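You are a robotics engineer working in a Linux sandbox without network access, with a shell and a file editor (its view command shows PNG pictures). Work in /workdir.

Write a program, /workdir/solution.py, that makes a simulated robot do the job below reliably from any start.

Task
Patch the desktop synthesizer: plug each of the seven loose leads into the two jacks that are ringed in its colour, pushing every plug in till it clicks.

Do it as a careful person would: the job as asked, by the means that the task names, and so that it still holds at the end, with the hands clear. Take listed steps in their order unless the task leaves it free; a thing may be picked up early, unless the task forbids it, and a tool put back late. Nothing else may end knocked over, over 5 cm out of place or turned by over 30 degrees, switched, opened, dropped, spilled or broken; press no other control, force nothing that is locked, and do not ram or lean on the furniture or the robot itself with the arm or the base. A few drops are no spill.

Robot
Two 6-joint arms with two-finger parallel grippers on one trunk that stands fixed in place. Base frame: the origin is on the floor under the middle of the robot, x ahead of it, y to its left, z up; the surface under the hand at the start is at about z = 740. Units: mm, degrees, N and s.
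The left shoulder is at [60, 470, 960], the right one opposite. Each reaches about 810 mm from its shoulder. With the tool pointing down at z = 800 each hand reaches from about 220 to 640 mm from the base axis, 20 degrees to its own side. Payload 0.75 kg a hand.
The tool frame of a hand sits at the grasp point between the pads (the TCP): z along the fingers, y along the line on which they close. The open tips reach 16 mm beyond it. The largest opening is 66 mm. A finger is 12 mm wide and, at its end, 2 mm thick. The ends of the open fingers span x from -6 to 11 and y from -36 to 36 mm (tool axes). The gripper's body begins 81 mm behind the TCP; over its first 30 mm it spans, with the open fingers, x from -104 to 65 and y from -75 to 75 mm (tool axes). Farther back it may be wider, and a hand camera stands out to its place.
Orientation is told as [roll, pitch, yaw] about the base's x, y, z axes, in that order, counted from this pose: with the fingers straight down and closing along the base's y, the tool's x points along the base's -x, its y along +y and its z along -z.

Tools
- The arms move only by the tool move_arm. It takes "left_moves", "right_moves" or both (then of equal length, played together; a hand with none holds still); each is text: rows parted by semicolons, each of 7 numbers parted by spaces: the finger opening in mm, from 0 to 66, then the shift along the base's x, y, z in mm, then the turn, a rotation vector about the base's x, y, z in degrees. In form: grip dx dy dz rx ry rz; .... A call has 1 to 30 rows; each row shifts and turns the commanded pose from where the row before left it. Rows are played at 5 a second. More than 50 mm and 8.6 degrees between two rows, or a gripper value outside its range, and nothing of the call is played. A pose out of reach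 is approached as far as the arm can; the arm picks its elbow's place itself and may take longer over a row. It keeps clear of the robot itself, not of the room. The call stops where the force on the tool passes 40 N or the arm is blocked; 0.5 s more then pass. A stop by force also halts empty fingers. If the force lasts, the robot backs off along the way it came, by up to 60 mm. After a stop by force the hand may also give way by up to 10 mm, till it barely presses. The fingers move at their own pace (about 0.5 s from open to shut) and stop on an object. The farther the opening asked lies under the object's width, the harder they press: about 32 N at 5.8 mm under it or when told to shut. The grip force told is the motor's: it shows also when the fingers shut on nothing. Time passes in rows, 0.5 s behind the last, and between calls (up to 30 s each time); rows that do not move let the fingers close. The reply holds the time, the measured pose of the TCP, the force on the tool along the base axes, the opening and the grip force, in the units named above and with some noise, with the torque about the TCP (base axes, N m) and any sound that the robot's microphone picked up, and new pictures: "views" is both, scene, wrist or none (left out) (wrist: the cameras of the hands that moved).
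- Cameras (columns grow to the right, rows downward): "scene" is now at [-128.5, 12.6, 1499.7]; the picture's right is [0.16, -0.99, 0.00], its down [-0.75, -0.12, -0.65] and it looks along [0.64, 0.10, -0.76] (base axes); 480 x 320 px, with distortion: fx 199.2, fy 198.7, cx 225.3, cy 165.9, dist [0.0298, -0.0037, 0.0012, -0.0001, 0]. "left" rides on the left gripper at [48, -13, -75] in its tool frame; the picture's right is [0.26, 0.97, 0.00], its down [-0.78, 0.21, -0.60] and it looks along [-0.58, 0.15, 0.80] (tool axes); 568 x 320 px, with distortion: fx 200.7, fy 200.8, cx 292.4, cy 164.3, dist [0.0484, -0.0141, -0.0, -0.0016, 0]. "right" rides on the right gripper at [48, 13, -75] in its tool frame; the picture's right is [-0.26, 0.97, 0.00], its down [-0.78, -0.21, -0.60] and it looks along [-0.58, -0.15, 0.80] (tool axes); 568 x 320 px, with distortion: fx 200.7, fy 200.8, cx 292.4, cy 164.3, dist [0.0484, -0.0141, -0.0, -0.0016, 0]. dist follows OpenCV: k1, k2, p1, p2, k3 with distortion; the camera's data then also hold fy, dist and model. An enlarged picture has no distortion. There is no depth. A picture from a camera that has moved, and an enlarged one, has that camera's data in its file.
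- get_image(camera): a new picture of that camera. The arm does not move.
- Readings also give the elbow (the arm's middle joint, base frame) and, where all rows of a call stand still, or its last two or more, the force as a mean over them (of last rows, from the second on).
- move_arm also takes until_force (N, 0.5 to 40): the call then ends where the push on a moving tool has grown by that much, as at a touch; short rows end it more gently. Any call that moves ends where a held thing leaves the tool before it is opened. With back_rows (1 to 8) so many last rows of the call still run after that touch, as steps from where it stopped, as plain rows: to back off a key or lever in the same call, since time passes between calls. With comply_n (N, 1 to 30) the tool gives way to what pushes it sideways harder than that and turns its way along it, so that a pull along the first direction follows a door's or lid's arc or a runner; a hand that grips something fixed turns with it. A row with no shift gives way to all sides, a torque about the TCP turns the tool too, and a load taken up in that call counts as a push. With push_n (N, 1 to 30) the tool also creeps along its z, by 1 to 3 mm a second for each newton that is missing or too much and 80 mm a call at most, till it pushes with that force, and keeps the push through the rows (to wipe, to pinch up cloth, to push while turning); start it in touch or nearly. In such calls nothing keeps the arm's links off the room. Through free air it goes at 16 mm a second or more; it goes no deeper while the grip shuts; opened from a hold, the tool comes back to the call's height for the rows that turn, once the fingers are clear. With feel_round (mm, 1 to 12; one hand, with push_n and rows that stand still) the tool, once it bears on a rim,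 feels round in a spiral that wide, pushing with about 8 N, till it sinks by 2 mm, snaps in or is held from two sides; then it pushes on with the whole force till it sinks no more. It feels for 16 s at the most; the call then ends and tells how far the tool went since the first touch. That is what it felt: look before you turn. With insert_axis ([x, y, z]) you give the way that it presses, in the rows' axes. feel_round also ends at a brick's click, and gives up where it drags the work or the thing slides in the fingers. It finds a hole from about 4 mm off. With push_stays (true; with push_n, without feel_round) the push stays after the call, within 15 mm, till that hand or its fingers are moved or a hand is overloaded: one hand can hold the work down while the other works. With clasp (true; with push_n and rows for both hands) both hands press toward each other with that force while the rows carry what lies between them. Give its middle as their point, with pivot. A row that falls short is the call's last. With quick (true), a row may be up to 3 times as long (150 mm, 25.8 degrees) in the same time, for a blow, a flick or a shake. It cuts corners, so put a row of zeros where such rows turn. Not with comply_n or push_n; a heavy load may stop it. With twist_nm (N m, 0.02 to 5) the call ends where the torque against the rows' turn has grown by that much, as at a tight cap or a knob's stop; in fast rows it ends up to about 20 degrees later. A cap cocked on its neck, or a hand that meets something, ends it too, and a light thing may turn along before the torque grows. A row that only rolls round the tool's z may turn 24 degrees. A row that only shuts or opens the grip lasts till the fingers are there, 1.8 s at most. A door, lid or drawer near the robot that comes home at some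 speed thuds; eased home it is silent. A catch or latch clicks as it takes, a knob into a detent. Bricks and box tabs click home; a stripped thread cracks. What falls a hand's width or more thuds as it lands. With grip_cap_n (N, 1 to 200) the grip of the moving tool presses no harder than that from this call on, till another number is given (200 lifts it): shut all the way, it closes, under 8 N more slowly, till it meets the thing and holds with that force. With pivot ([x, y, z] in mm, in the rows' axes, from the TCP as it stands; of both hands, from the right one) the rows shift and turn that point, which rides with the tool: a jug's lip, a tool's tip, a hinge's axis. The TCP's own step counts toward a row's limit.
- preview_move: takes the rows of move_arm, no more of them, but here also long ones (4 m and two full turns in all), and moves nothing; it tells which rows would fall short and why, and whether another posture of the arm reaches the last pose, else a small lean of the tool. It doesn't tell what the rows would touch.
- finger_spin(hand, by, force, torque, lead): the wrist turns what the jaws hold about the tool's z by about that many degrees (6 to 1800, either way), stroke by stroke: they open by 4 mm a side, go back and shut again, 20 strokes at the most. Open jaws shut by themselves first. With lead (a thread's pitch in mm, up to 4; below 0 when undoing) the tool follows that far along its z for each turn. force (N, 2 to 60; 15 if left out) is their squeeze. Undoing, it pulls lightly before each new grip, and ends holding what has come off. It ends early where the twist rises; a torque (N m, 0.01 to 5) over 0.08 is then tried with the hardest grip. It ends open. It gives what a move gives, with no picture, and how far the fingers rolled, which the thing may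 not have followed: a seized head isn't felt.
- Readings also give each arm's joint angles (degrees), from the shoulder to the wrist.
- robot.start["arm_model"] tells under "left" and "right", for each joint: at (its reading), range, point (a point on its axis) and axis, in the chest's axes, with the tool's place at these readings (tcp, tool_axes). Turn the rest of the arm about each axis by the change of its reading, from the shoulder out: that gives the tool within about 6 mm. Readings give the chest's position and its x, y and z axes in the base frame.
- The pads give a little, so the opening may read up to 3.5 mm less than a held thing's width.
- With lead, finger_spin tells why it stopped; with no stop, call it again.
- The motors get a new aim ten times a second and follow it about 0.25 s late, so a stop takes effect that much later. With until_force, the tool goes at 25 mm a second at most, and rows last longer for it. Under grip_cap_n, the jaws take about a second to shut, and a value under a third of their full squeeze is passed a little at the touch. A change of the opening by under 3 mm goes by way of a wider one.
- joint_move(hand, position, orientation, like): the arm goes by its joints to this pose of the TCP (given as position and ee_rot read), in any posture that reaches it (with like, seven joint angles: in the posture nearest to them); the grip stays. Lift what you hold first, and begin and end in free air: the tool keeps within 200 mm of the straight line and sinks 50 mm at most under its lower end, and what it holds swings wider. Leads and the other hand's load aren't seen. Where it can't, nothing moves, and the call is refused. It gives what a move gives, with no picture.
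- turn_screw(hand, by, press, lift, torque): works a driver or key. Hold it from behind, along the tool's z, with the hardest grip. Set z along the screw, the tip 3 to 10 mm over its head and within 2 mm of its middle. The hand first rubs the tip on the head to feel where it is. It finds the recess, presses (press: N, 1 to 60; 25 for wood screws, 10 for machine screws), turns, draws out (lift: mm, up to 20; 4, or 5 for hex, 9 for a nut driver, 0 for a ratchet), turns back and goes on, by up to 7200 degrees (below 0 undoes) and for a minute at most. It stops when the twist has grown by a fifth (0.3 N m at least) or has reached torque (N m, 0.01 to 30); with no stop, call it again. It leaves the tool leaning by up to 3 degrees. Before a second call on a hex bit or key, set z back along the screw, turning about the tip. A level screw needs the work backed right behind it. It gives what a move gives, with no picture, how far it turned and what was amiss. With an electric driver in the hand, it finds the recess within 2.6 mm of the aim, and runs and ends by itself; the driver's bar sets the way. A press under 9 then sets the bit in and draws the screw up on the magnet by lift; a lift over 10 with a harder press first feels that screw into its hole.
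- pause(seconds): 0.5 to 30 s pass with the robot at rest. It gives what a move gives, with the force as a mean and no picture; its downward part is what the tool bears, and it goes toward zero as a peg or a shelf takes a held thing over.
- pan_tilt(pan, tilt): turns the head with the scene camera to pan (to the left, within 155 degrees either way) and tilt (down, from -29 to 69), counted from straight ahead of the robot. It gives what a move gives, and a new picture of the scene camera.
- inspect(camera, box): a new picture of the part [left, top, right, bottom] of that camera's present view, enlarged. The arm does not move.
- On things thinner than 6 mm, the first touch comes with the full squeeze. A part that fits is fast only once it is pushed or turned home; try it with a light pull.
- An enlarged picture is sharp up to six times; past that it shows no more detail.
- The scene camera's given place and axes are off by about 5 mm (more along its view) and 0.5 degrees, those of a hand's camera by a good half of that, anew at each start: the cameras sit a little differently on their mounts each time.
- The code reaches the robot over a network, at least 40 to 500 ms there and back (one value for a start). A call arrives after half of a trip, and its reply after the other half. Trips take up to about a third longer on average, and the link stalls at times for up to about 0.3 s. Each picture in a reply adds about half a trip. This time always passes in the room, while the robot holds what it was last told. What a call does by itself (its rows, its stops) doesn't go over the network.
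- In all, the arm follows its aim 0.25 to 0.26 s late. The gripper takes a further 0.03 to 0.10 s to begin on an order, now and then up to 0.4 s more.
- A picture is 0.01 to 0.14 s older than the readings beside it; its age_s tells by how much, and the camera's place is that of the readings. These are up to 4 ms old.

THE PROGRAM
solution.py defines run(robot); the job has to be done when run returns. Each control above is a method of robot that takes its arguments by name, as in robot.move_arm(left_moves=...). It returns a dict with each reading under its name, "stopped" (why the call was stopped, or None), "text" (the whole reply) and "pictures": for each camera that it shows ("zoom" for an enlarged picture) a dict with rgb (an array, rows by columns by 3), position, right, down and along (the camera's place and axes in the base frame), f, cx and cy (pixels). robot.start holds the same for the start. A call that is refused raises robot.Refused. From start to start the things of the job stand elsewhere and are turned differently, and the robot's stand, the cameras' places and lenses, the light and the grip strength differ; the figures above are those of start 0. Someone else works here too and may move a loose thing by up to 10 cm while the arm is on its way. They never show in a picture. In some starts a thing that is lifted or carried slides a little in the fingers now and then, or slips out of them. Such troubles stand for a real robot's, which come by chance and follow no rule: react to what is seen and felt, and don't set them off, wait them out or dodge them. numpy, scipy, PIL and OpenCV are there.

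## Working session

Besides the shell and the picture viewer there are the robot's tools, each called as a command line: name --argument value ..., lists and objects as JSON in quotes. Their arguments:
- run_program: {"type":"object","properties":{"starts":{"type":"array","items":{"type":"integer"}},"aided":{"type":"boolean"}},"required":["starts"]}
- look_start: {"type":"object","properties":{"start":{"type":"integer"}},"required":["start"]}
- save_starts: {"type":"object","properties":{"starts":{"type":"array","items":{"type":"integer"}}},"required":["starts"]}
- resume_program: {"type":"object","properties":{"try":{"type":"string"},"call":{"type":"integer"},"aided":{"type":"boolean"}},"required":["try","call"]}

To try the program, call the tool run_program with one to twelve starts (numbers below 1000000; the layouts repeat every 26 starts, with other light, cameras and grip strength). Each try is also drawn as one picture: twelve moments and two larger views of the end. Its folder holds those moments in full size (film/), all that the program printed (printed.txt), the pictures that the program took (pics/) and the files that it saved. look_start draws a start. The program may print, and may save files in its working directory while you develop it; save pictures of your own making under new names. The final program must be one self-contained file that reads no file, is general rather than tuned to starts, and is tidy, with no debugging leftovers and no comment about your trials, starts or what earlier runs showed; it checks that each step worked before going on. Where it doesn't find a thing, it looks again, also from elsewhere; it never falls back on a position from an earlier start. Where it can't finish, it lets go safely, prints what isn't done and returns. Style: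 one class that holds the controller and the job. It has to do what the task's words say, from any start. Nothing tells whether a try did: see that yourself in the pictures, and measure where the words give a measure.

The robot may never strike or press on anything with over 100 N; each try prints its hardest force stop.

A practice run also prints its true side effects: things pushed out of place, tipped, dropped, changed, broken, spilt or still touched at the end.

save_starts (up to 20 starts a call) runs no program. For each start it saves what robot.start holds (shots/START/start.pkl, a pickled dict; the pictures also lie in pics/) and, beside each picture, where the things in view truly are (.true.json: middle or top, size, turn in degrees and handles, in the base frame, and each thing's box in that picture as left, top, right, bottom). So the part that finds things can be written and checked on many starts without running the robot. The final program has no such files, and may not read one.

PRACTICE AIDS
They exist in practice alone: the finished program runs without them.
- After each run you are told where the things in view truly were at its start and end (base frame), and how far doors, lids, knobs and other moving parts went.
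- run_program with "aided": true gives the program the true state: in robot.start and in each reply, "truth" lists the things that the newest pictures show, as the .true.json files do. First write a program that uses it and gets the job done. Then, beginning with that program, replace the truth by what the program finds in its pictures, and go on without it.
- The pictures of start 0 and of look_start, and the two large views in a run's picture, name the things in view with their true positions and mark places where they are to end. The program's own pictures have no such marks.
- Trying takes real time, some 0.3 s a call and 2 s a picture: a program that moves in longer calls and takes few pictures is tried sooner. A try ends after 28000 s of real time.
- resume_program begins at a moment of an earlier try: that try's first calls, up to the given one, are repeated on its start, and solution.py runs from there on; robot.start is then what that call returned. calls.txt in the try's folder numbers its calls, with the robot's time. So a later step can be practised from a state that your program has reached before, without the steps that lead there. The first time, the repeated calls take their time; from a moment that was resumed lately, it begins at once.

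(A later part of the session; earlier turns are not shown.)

View /workdir/tmp/a.png

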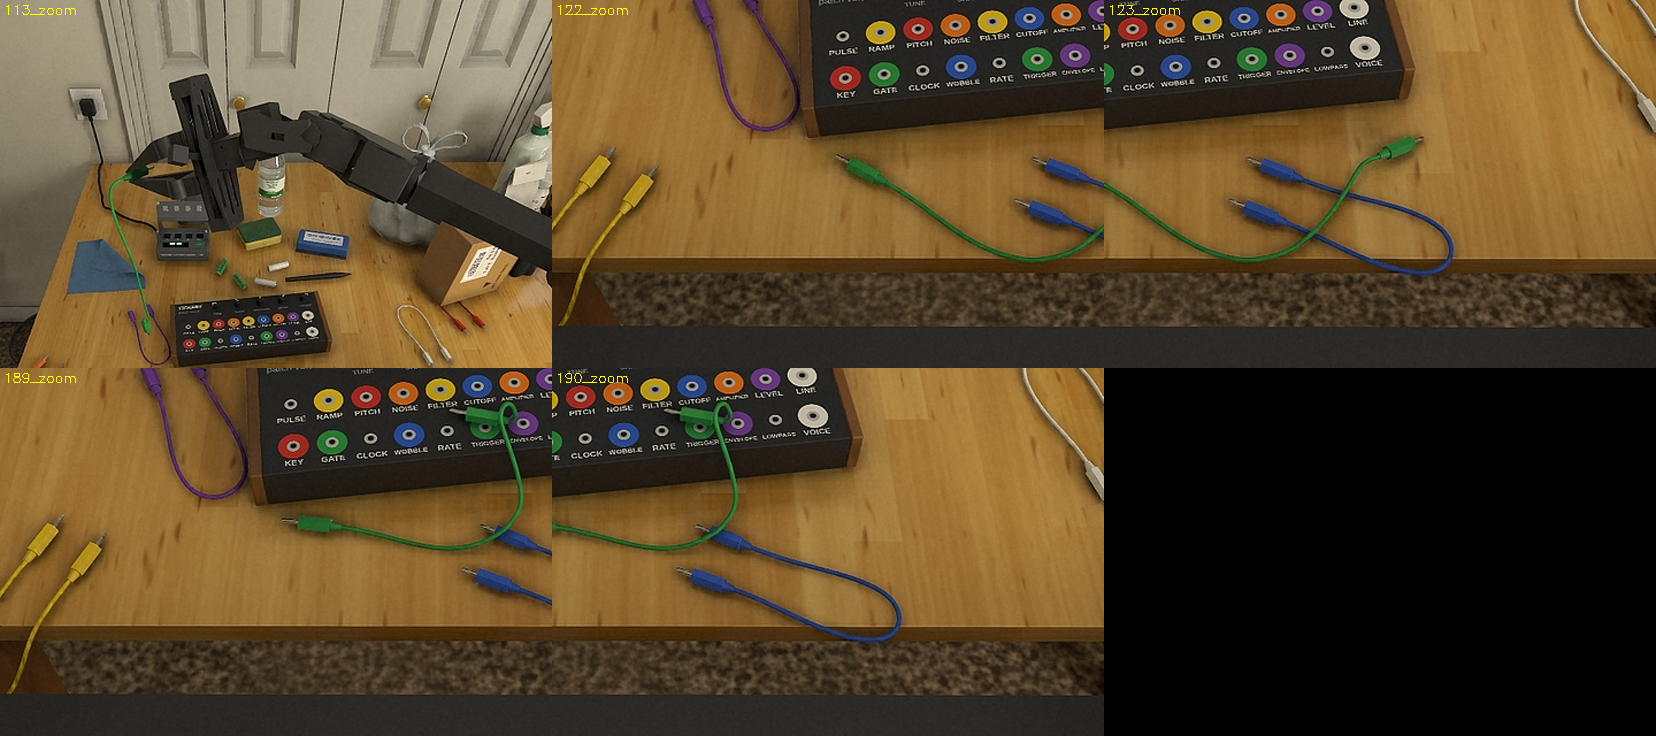

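```bash
cd /workdir && ls && wc -l src/* && cat mk.py && cat src/a_math.py src/b_kin.py
```

```text
dev
last.sh
mk.py
mk.sh
pics
runs
shots
solution.py
src
start0
tmp
tools
  139 src/a_math.py
  133 src/b_kin.py
  255 src/c_see.py
  494 src/d_job.py
   44 src/z_dev.py
 1065 total
#!/usr/bin/env python3
"""mk.py [final] [limit=N] [peek=1] [resume=runs/xxx:call]"""
import sys,base64,re
a=dict(x.split('=') if '=' in x else (x,1) for x in sys.argv[1:])
src=''.join(open(f'/workdir/src/{f}.py').read() for f in ('a_math','b_kin','c_see','d_job'))
if 'final' in a:
    src=''.join(l for l in src.splitlines(True) if not l.rstrip().endswith('#D'))
else:
    res,base='',0
    if 'resume' in a:
        d,c=a['resume'].split(':'); base=int(c); res=base64.b64encode(open(f'{d}/state{base:04d}.pkl','rb').read()).decode()
    src+=open('/workdir/src/z_dev.py').read()+f"LIMIT={a.get('limit',7)}\nPEEK={a.get('peek',0)}\nBASE={base}\nRESUME={res!r}\n"
open('/workdir/solution.py','w').write(src); compile(src,'solution.py','exec')
import collections
import itertools

import cv2
import numpy as np
from scipy.optimize import least_squares
from scipy.spatial.transform import Rotation

# The robot.
HANDS = ('left', 'right')
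SHOULDER = {'left': np.array([60., 470., 960.]), 'right': np.array([60., -470., 960.])}
JOINT_SIGNS = {'left': np.array([-1, 1, 1, -1, 1, -1]), 'right': np.ones(6)}
TOOL_DOWN = np.diag([-1., 1., -1.])
UPPER_ARM, UPPER_ARM_ANGLE = np.hypot(300, 59.55), np.degrees(np.arctan2(59.55, 300))
FOREARM, HAND_LENGTH = 300., 199.7
FRICTION = np.array([0.33, 0.56, 0.42, 0.04, 0.08, 0.2])  # degrees that a moving joint trails its command
STAND_FRONT, STAND_TOP = 176., 835.
TABLE = 740.
UP = np.array([0., 0., 1.])
WORKSPACE = np.array([[200., -730.], [690., 590.]])

# The synthesizer, about the middle of its jacks: x toward the knobs, y to the left.
PANEL_HEIGHT = 43.
JACKS = np.array([[-21. + 42 * row, 120. - 30 * col, 0.] for row in (0, 1) for col in range(9)])
RING = 12.
HUES = {'red': 2, 'orange': 25, 'yellow': 50, 'green': 128, 'blue': 222, 'purple': 278}
BOUNCE_HUE = 4.  # light thrown back by the wood shifts warm colours this far toward red

# A plug, along its axis from the middle of its body.
TIP, FRONT, GRIP, TAIL = 26.4, 12.4, -6., -20.4
PLUG_RADIUS = 5.2
# Its outline: place along the axis, radius, share of the radius to the side, and which end (0 for the flanks).
OUTLINE = np.array([(along, radius, side, 0) for side in (-1, 1) for along, radius in
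                    [(a, 5.7) for a in np.linspace(-10, 10, 8)] + [(-15, 3.4), (-17, 3.1), (-19, 2.8), (-23, 1.75)]]
                   + [(FRONT, 5.7, side, 1) for side in np.linspace(-0.7, 0.7, 8)]
                   + [(-FRONT, 5.7, side, -1) for side in (-0.9, -0.8, 0.8, 0.9)])
LEAD_HANG = 355.  # from the grip on one plug to the tip of the other
SLACK = 185.  # a lying plug this near to its mate's jack is not dragged

# Ways to take a lying plug: tilt toward its pin, roll of the hand, lean about its axis.
GRASPS = np.array(list(itertools.product((-35, -25, -15, 0, 15, 25, 30, 35, 40, 44), (0, 180), (0, -12, 12))), float)
PLUGGING = (GRASPS[:, 0] >= 30) & (GRASPS[:, 1] == 180)  # these leave the pin free and in view

Plug = collections.namedtuple('Plug', 'middle yaw')


class Trouble(Exception):
    """A step has not worked."""


def turn(axis, degrees):
    """Rotation matrices about the x (0), y (1) or z (2) axis."""
    a = np.radians(degrees)
    R = np.zeros(np.shape(a) + (3, 3))
    i, j = (axis + 1) % 3, (axis + 2) % 3
    R[..., axis, axis] = 1
    R[..., i, i] = R[..., j, j] = np.cos(a)
    R[..., j, i] = np.sin(a)
    R[..., i, j] = -np.sin(a)
    return R


def rotvec(R):
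    return np.degrees(Rotation.from_matrix(R).as_rotvec())


def rotmat(vector):
    return Rotation.from_rotvec(np.radians(vector)).as_matrix()


def wrap(degrees):
    return (np.asarray(degrees) + 180) % 360 - 180


def norm(v):
    return np.linalg.norm(v, axis=-1)


def heading(degrees):
    return turn(2, degrees)[..., 0]


def bearing(v):
    return np.degrees(np.arctan2(v[..., 1], v[..., 0]))


def ramp(x, low, high):
    return np.clip((x - low) / (high - low), 0, 1)


def circle(radius, count):
    return radius * heading(np.arange(count) * 360 / count)


def camera_axes(picture):
    u, _, v = np.linalg.svd(np.array([picture['right'], picture['down'], picture['along']], float).T)
    return u @ v


def pixels(picture, Q):
    """Pixel coordinates of points given in the camera's frame."""
    depth = np.maximum(Q[..., 2], 1)
    x, y = Q[..., 0] / depth, Q[..., 1] / depth
    if 'dist' in picture:
        k1, k2, p1, p2, k3 = picture['dist']
        r = np.minimum(x * x + y * y, 3.2)
        g = 1 + r * (k1 + r * (k2 + r * k3))
        x, y = x * g + 2 * p1 * x * y + p2 * (r + 2 * x * x), y * g + p1 * (r + 2 * y * y) + 2 * p2 * x * y
    return np.stack([picture['cx'] + picture['f'] * x, picture['cy'] + picture.get('fy', picture['f']) * y], -1)


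def project(picture, P):
    return pixels(picture, (P - picture['position']) @ camera_axes(picture))


def in_view(picture, uv):
    return ((uv >= 0) & (uv <= np.array(picture['rgb'].shape[1::-1]) - 1)).all(-1)


def sample(image, uv):
    """Bilinear values of an image at pixel coordinates; zero outside."""
    flat = uv.reshape(-1, uv.shape[-2], 2).astype(np.float32)
    return cv2.remap(image, flat, None, cv2.INTER_LINEAR).reshape(uv.shape[:-1] + image.shape[2:])


def plan_grid(low, high, step, z):
    """Points of a level plane, rows along x and columns along y."""
    X, Y = np.meshgrid(np.arange(low[0], high[0], step), np.arange(low[1], high[1], step), indexing='ij')
    return np.stack([X, Y, np.full_like(X, z)], -1)


def plan_view(pictures, P):
    """What the pictures show at these points; later pictures cover earlier ones."""
    view = np.zeros(P.shape, np.float32)
    for picture in pictures:
        uv = project(picture, P)
        seen = in_view(picture, uv)
        view[seen] = sample(picture['rgb'], uv)[seen]
    return view


def forward(hand, q):
    """Tool position and axes for joint angles (waist, shoulder, elbow, forearm roll, pitch, roll)."""
    R = turn(2, q[..., 0])
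    p = SHOULDER[hand] + (R @ turn(1, q[..., 1] + UPPER_ARM_ANGLE))[..., 2] * UPPER_ARM
    R = R @ turn(1, q[..., 1] + q[..., 2])
    p = p + R[..., 2] * FOREARM
    R = R @ wrist_axes(q[..., 3:])
    return p + R[..., 2] * HAND_LENGTH, R


def wrist_axes(wrist):
    return turn(2, wrist[..., 0]) @ turn(1, wrist[..., 1]) @ turn(2, wrist[..., 2])


def arm_angles(hand, position, point):
    """Waist, shoulder and elbow that bring a point of the forearm's frame nearest to a position."""
    w = position - SHOULDER[hand]
    radius = np.sqrt(np.maximum(norm(w[..., :2]) ** 2 - point[..., 1] ** 2, 1))
    length = np.hypot(point[..., 0], point[..., 2])
    bend = np.arccos(np.clip((radius ** 2 + w[..., 2] ** 2 - UPPER_ARM ** 2 - length ** 2) / (2 * UPPER_ARM * length), -1, 1))
    lean = np.arctan2(radius, w[..., 2]) - np.arctan2(length * np.sin(bend), UPPER_ARM + length * np.cos(bend))
    return np.stack([bearing(w) - np.degrees(np.arctan2(point[..., 1], radius)), np.degrees(lean) - UPPER_ARM_ANGLE,
                     np.degrees(bend - np.arctan2(point[..., 0], point[..., 2])) + UPPER_ARM_ANGLE], -1)


def inverse(hand, p, R):
    """Joint angles for a tool pose, with the elbow up and a positive wrist pitch."""
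    arm = arm_angles(hand, p - R[..., 2] * HAND_LENGTH, UP * FOREARM)
    M = np.swapaxes(turn(2, arm[..., 0]) @ turn(1, arm[..., 1] + arm[..., 2]), -1, -2) @ R
    wrist = [bearing(M[..., 2]), np.degrees(np.arccos(np.clip(M[..., 2, 2], -1, 1))),
             np.degrees(np.arctan2(M[..., 2, 1], -M[..., 2, 0]))]
    return np.concatenate([arm, np.stack(wrist, -1)], -1)


def steer(hand, point, position, wrist):
    """Joint angles that bring a point of the tool to a position with the wrist's angles given."""
    offset = UP * FOREARM + wrist_axes(wrist) @ (UP * HAND_LENGTH + point)
    return np.concatenate([arm_angles(hand, position, offset), wrist], -1)


def sag(q):
    """What has to be added to joint angles so that the soft joints come to rest there."""
    forearm = turn(1, q[1] + q[2])
    moment = np.cross(UP, (forearm @ wrist_axes(q[3:]))[:, 2])
    upper, lower = np.sin(np.radians(q[1] + UPPER_ARM_ANGLE)), forearm[0, 2]
    return -np.array([0, 0.25 * upper + 0.85 * lower + 0.27 * moment[1], 0.66 * lower,
                      moment @ forearm[:, 2], 0.32 * moment @ (forearm @ turn(2, q[3]))[:, 1], 0])


def strain(q):
    """Cost of a posture: it rises toward the joints' ends and the straight wrist, and is infinite past them."""
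    parts = np.stack([ramp(q[..., 1], 60, 68.5), ramp(q[..., 2], 55, 34), ramp(q[..., 2], 150, 165),
                      ramp(abs(q[..., 3]), 145, 165), ramp(q[..., 4], 27, 13), ramp(q[..., 4], 100, 118),
                      ramp(abs(q[..., 5]), 150, 166)])
    return np.where(parts.max(0) < 1, (parts ** 2).sum(0), np.inf)


def tool_axes(azimuth, tilt, roll, lean=0.):
    """Fingers tilted from straight down toward the azimuth; at roll 0 the hand camera is underneath."""
    return turn(2, azimuth) @ turn(0, lean) @ turn(1, 180 - np.asarray(tilt)) @ turn(2, roll)


def grip_point(R):
    """Where a lying plug's axis crosses the pads when the fingertips touch the table with these axes."""
    rise = R[..., 2, 0]
    return np.stack([3.6 - 3.3 * rise, 0 * rise, 11 + 1.3 * abs(rise)], -1)


def holding(tilt, roll):
    """A plug's axes and middle in tool axes, once it is picked up with this tilt and roll."""
    R = tool_axes(0., tilt, roll)
    return np.swapaxes(R, -1, -2), grip_point(R) - GRIP * R[..., 0, :]


def lying(yaw, lean=0.):
    return turn(2, yaw) @ turn(0, lean)


def standing(azimuth):
    """Axes of a plug with its pin down and the fingers pointing toward the azimuth."""
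    return turn(2, azimuth + 180) @ turn(1, 90.)


def tool_pose(held, middle, axes):
    """The tool's pose that gives a held plug this middle and these axes."""
    R = axes @ np.swapaxes(held[0], -1, -2)
    return middle - (R @ held[1][..., None])[..., 0], R


def finger_points(gap):
    """Corners of both fingers' cross-sections from the tip back, in tool axes."""
    sections = (((-1.3, 8.5), 1.2, 16), ((-4.6, 10.5), 6, 6), ((-8, 12.5), 11.3, -5), ((-14, 17), 14, -16),
                ((-21, 22), 18, -28), ((-28, 28), 22, -42), ((-18, 18), 22, -70))
    return np.array([[(x, side * (gap / 2 + y), z) for xs, thickness, z in sections for x in xs for y in (0, thickness)]
                     for side in (-1, 1)])


def hand_points(gap):
    """Points on the outline of the fingers, the gripper, its cameras and the wrist, in tool axes."""
    bar = [(x, y, z) for x in (-16, 16) for z in (-76, -100) for y in (-75, -50, 50, 75)]
    body = [(x, y, z) for y in (-21, 0, 21) for x, z in ((-104, -95), (-106, -112), (-82, -102), (-60, -108), (-80, -135),
                                                          (48, -72), (65, -81), (60, -100), (-30, -150), (30, -150))]
    return np.vstack([*finger_points(gap), bar, body])


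def pose_cost(hand, p, R, gap, boxes):
    """Cost of tool poses: the posture's strain and the hand's nearness to the table and to boxes (axes, origin, low, high)."""
    cost = strain(inverse(hand, p, R))
    reached = np.isfinite(cost)
    points = hand_points(gap)
    P = p[reached][:, None] + points @ np.swapaxes(R[reached], -1, -2)
    room = np.where(points[:, 2] < -20, P[..., 2] - TABLE, np.inf)
    for axes, origin, low, high in boxes:
        Q = (P - origin) @ axes
        outside = np.maximum(low - Q, Q - high)
        room = np.minimum(room, norm(np.maximum(outside, 0)) + np.minimum(outside.max(-1), 0))
    margin = 2 + 0.06 * norm(points - [4, 0, 16])
    cost[reached] += (np.maximum(8 - (room - margin).min(-1), 0) / 8) ** 2
    return cost


def paced(hand, path, speed):
    """Rows along a dense joint path, at most speed mm apart, that start and end gently."""
    p, R = forward(hand, path)
    steps = np.max([norm(np.diff(p, axis=0)) / speed, norm(rotvec(R[1:] @ np.swapaxes(R[:-1], 1, 2))) / 8,
                    abs(np.diff(path, axis=0)).max(1) / 11], 0)
    done = np.r_[0, np.cumsum(steps + 1e-9)]
    k = np.arange(int(np.ceil(done[-1] + 1.1)))
    share = np.minimum(np.minimum(0.6 * (k + 1), 0.3 + 0.45 * k[::-1]), 1)
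    marks = np.cumsum(share) / share.sum() * done[-1]
    return np.stack([np.interp(marks, done, joint) for joint in path.T], -1)
```

```bash
cd /workdir && cat src/c_see.py
```

```text
def unit(v):
    return v / np.maximum(norm(v), 1e-6)[..., None]


def hsv(rgb):
    rgb = np.asarray(rgb, np.float32)
    out = cv2.cvtColor(rgb.reshape(-1, 1, 3), cv2.COLOR_RGB2HSV).reshape(rgb.shape)
    return out[..., 0], out[..., 1], out[..., 2]


def table_colour(rgb, guess):
    """The commonest colour near the guess."""
    flat = rgb.reshape(-1, 3)[::7].astype(float)
    for tolerance in (8, 5, 4):
        near = flat[(unit(flat) @ unit(guess) > np.cos(np.radians(tolerance))) & (norm(flat) > 0.4 * norm(guess))]
        if len(near) > len(flat) / 20:
            guess = np.median(near, 0)
    return guess


def hue_window(hue, own, others):
    """One at the own hue, falling to zero about halfway to the nearest other hue on either side."""
    gaps = (np.array(others) - own) % 360
    offset = wrap(hue - own)
    return ramp(np.where(offset > 0, offset / min(gaps.min(), 75), -offset / min(360 - gaps.max(), 75)), 0.62, 0.36)


def lead_map(rgb, palette, name):
    """Two channels for a view of the table: the lead's colour, and the grey of a pin."""
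    cast = table_colour(rgb, palette['table']) / palette['table']
    hue, saturation, value = hsv(cv2.GaussianBlur(rgb.astype(np.float32), (0, 0), 0.7))
    known = {key: hsv(colour * cast) for key, colour in palette.items()}
    hues = {key: h - BOUNCE_HUE * (key in ('orange', 'yellow')) for key, (h, _, _) in known.items() if key != 'white'}
    grey = ramp(saturation / known['table'][1], 0.85, 0.6)
    light = value / known[name][2]
    if name == 'white':
        colour = ramp(saturation / known['table'][1], 0.75, 0.55) * ramp(light, 0.33, 0.47)
    else:
        least = 0.3 if name == 'orange' else 0.08
        colour = hue_window(hue, hues.pop(name), list(hues.values()))
        colour *= ramp(saturation / known[name][1], 0.35, 0.55) * ramp(light, least, 1.6 * least)
    return np.dstack([colour, grey]).astype(np.float32)


def patch(along, across):
    return np.array([[a, b, 0.] for a in along for b in across])


def plug_likeness(look, centres, yaws):
    """Scores lying plugs: a thick body with free sides, a cable at one end and a pin at the other."""
    def at(along, across, channel=0):
        return look(centres[:, None] + patch(along, across) @ np.swapaxes(turn(2, yaws), -1, -2))[..., channel]

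    length = (-10, -5, 0, 5, 10)
    body = at(length, (-3.5, 0, 3.5)).mean(1) ** 2 * (1 - at(length, (-10, 10)).mean(1))
    neck = at((-15, -18, -21), (0,)).mean(1) * (1 - at((-19, -22), (-7, 7)).mean(1))
    nose = (1 - at((19, 22), (-5, 5)).mean(1)) * (1 - 0.7 * at((31, 35), (-1.5, 1.5)).mean(1))
    pin = np.clip(1.5 * at((18, 20, 22), (0,), 1).mean(1) - at((19, 22), (-5, 5), 1).mean(1), 0, 1)
    cable = at((-25, -29, -33, -37), np.arange(-9, 9.1, 1.5)).reshape(len(centres), 4, -1)
    cable = np.minimum(1.5 * (cable.max(2) - cable.mean(2)), 1).mean(1)
    return body * nose * (0.4 + 0.6 * neck) * (0.4 + 0.6 * cable) * (0.5 + 0.5 * pin)


def find_plugs(maps, P):
    """Lying plugs in a 1 mm plan view of one colour: (score, middle of the body, heading of the pin), best first."""
    thick = cv2.GaussianBlur(maps[..., 0], (0, 0), 3)
    thick *= thick - cv2.GaussianBlur(maps[..., 0], (0, 0), 9) > 0.2
    seeds = P[::2, ::2][thick[::2, ::2] > 0.6]
    if not len(seeds):
        return []
    seeds = seeds[::len(seeds) // 900 + 1]
    centres, yaws = np.repeat(seeds, 36, 0), np.tile(np.arange(36) * 10., len(seeds))
    scores = plug_likeness(lambda Q: sample(maps, (Q - P[0, 0])[..., 1::-1]), centres, yaws)
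    found = []
    while scores.max() > 0.3:
        near = norm(centres - centres[scores.argmax()]) < 17
        weight = np.clip(scores - 0.85 * scores.max(), 0, None) * near * (abs(wrap(yaws - yaws[scores.argmax()])) < 45)
        found.append((scores.max(), weight @ centres / weight.sum(), bearing(weight @ heading(yaws))))
        scores[near] = 0
    return found


def climb(score, spread, counts):
    """The change with the best score, by random search under a Gaussian prior."""
    random, mean, covariance = np.random.default_rng(0), np.zeros(len(spread)), np.diag(spread ** 2)
    for count in counts:
        changes = random.multivariate_normal(mean, covariance, count)
        best = changes[np.argsort(0.5 * ((changes / spread) ** 2).sum(1) - score(changes))[:50]]
        mean, covariance = best.mean(0), np.cov(best.T) * 1.5 + np.diag((spread * 0.015) ** 2)
    return mean


def plug_rim(eye, middles, pins, swell, margin):
    """Points just inside and just outside the outline of plugs (rows) as seen from the eye."""
    along, radius, across, ahead = OUTLINE.T
    radius = radius + swell[:, None] * (radius > 5)
    centres = middles[:, None] + along[:, None] * pins[:, None]
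    sight = unit(centres - eye)
    side = unit(np.cross(pins[:, None], sight))
    onward = np.cross(sight, side) * ahead[:, None]
    bulge = abs((sight * pins[:, None]).sum(-1)) * np.sqrt(1 - across ** 2)
    rim = centres + radius[..., None] * (side * across[:, None] + onward * bulge[..., None])
    outward = np.where(ahead[:, None] == 0, side * across[:, None], onward)
    return rim - margin * outward, rim + margin * outward


def fit_plug(views, axes, middle, spread):
    """Fits a plug's outline to views (picture, colour map, map of what is not hidden).

    spread: along, across and up in mm, pitch and yaw in degrees. Gives its axes, its middle and each view's agreement.
    """
    def moved(changes):
        return axes @ turn(2, changes[..., 4]) @ turn(1, changes[..., 3]), middle + changes[..., :3] @ axes.T

    def agreement(changes):
        R, middles = moved(changes)
        totals = []
        for (picture, _, _), image in zip(views, images):
            inner, outer = (sample(image, project(picture, P))
                            for P in plug_rim(picture['position'], middles, R[..., 0], changes[:, 5], margin))
            weight = inner[..., 1] * outer[..., 1]
            totals.append(np.stack([(weight * (inner[..., 0] - outer[..., 0])).sum(1), weight.sum(1)]))
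        return np.array(totals)

    spread, found = np.r_[spread, 0.3], np.zeros(6)
    for margin, counts in ((1.8, (2000, 1000, 500, 500)), (0.7, (500,) * 7)):
        blurs = [0.7 * margin * picture['f'] / norm(middle - picture['position']) for picture, _, _ in views]
        images = [np.dstack([cv2.GaussianBlur(colour, (0, 0), blur), shown]) for (_, colour, shown), blur in zip(views, blurs)]
        narrow = np.minimum(spread, [1.5, 1.5, 4, 8, 4, 1]) if margin < 1 else spread
        found = found + climb(lambda changes: 3 * agreement(found + changes)[:, 0].sum(0), narrow, counts)
    sums, weights = agreement(found[None])[:, :, 0].T
    return *moved(found), sums / np.maximum(weights, 10) / 0.85


def finger_mask(picture, fingers):
    """One where a picture is not covered by these fingers (sets of corners)."""
    shown = np.ones(picture['rgb'].shape[:2], np.float32)
    for corners in fingers:
        hull = cv2.convexHull(np.round(project(picture, corners)).astype(np.int32))
        cv2.fillConvexPoly(shown, hull, 0)
        cv2.polylines(shown, [hull], True, 0, int(2 * picture['f'] / norm(corners[0] - picture['position'])) + 1)
    return shown


def find_grid(pictures):
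    """The pose of the field of jacks, as bright discs on a dark panel, and how well it shows."""
    step, pad = 2., 70
    P = plan_grid(WORKSPACE[0], WORKSPACE[1], step, TABLE + PANEL_HEIGHT)
    radius = np.hypot(*np.mgrid[-9:10, -9:10]) * step
    inner, outer = radius < RING - 1, (radius > RING + 1) & (radius < RING + 5)
    discs = cv2.filter2D(np.log(plan_view(pictures, P).max(2) + 20), -1, inner / inner.sum() - outer / outer.sum())
    rows, columns = discs.shape
    discs = np.pad(np.clip(discs, -1, 0.5), pad)
    best = (-np.inf, None)
    for yaw in np.arange(-45, 45.1, 1.5):
        offsets = np.round(JACKS @ turn(2, yaw).T / step).astype(int) + pad
        score = sum(discs[i:i + rows, j:j + columns] for i, j, _ in offsets)
        if score.max() > best[0]:
            best = (score.max(), (turn(2, yaw), P[np.unravel_index(score.argmax(), score.shape)]))
    return best[1], best[0] / len(JACKS)


def ring_maps(rgb, palette):
    """For a view of the panel: a map of each ring colour and of the dark ground."""
    hue, saturation, value = hsv(cv2.GaussianBlur(rgb.astype(np.float32), (0, 0), 0.7))
    known = {name: hsv(colour) for name, colour in palette.items() if name != 'table'}
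    light = value / np.median([v for _, _, v in known.values()])
    maps = {'dark': ramp(light, 0.55, 0.4) * ramp(saturation, 0.55, 0.4)}
    for name, (h, s, _) in known.items():
        if name == 'white':
            maps[name] = ramp(saturation, 0.42, 0.3) * ramp(light, 0.42, 0.6)
        else:
            others = [other[0] for key, other in known.items() if key not in (name, 'white')]
            maps[name] = hue_window(hue, h, others) * ramp(saturation / s, 0.45, 0.65) * ramp(light, 0.12, 0.22)
    return {name: m.astype(np.float32) for name, m in maps.items()}


def nudged(pose, change, pivot):
    """A pose after shifts and turns (six numbers each) about a pivot."""
    R = rotmat(change[..., 3:])
    return R @ pose[0], R @ (pose[1] - pivot) + pivot + change[..., :3]


def seek_rings(picture, maps, rings, pose, pivot, spread):
    """A rough pose of the panel by random search about a guess."""
    names = list(maps)
    stack = np.stack([np.pad(maps[name], 1) for name in names])
    points = np.vstack([JACKS[jack] + circle(r, 8) for jack in rings for r in (RING - 3, RING + 2.3)])
    layers = np.repeat([names.index(key) for name in rings.values() for key in (name, 'dark')], 8)
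    weights = np.tile(np.repeat([1, 0.3], 8), len(rings))

    def score(changes):
        R, t = nudged(pose, changes, pivot)
        uv = project(picture, points @ np.swapaxes(R, 1, 2) + t[:, None])
        u, v = (np.clip(uv[..., k] + 1.5, 0, stack.shape[2 - k] - 1).astype(int) for k in (0, 1))
        return stack[layers, v, u] @ weights

    return nudged(pose, climb(score, spread, (2500, 2000) + (600,) * 7), pivot)


def ring_edges(picture, maps, rings, pose, reach):
    """Where the rings' outer edges show: their jacks, outward directions and pixels."""
    value, outward = picture['rgb'].max(2).astype(np.float32), circle(1, 48)
    radii, found = RING + np.linspace(-reach - 0.8, reach + 0.8, 41), []
    for jack, name in rings.items():
        uv = project(picture, (JACKS[jack] + outward[:, None] * radii[:, None]) @ pose[0].T + pose[1])
        inside, dark = sample(maps[name], uv), sample(maps['dark'], uv)
        fall = cv2.GaussianBlur(-np.diff(sample(value, uv)), (7, 1), 1.5)
        for k in np.flatnonzero(in_view(picture, uv).all(1)):
            m = fall[k, 4:-4].argmax() + 4
            if min(inside[k, :m].max(), dark[k, m + 1:].max()) > 0.7 and fall[k, m] > 0:
                weight = np.clip(fall[k, m - 4:m + 5] - 0.4 * fall[k, m], 0, None)
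                at = m + 0.5 + weight @ np.arange(-4, 5) / weight.sum()
                found.append([*JACKS[jack], *outward[k], *(np.interp(at, np.arange(41), side) for side in uv[k].T)])
    return np.split(np.array(found).reshape(-1, 8), [3, 6], 1)


def fit_rings(picture, maps, rings, pose, pivot, spread):
    """The exact pose of the panel from its rings' edges, and how many edge points agree with it."""
    for reach in (2.5, 1.2):
        centres, outward, seen = ring_edges(picture, maps, rings, pose, reach)
        if len(seen) < 25:
            return pose, 0
        ahead, behind = (project(picture, (centres + RING * outward + side * np.cross(UP, outward)) @ pose[0].T + pose[1])
                         for side in (0.1, -0.1))
        normals = unit(ahead - behind)[:, ::-1] * [1, -1]

        def residuals(x):
            R, t = nudged(pose, x[:6], pivot)
            off = project(picture, (centres + (RING + x[6]) * outward) @ R.T + t) - seen
            return np.r_[(off * normals).sum(1), 0.5 * x[:6] / spread, 2 * x[6]]

        fit = least_squares(residuals, np.zeros(7), loss='cauchy', f_scale=0.7, max_nfev=20)
        pose = nudged(pose, fit.x[:6], pivot)
    return pose, int((abs(fit.fun[:-7]) < 1).sum())


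def sight_finger(picture, corners):
    """The direction in which a dark fingertip's upper corner truly shows, or None if it does not stand out."""
    half = int(0.07 * picture['f'])
    outline = project(picture, corners)
    corner = np.round(outline[2])
    drawn = np.zeros((2 * half + 1,) * 2, np.uint8)
    cv2.fillConvexPoly(drawn, cv2.convexHull(np.round((outline - corner + half) * 16).astype(np.int32)), 255, cv2.LINE_AA, 4)
    window = cv2.getRectSubPix(picture['rgb'].max(2).astype(np.float32), (4 * half + 1,) * 2, tuple(corner))
    low, high = np.percentile(window, (8, 70))
    dark = ramp((window - low) / max(high - low, 1), 0.7, 0.3).astype(np.float32)
    likeness = cv2.matchTemplate(dark, drawn.astype(np.float32), cv2.TM_CCOEFF_NORMED)
    if likeness.max() < 0.97:
        return None
    weight = np.clip(likeness - likeness.max() + 0.02, 0, None)
    u, v = outline[2] + (np.indices(weight.shape)[::-1] * weight).sum((1, 2)) / weight.sum() - half
    return camera_axes(picture) @ unit(np.array([u - picture['cx'], v - picture['cy'], picture['f']]))
```

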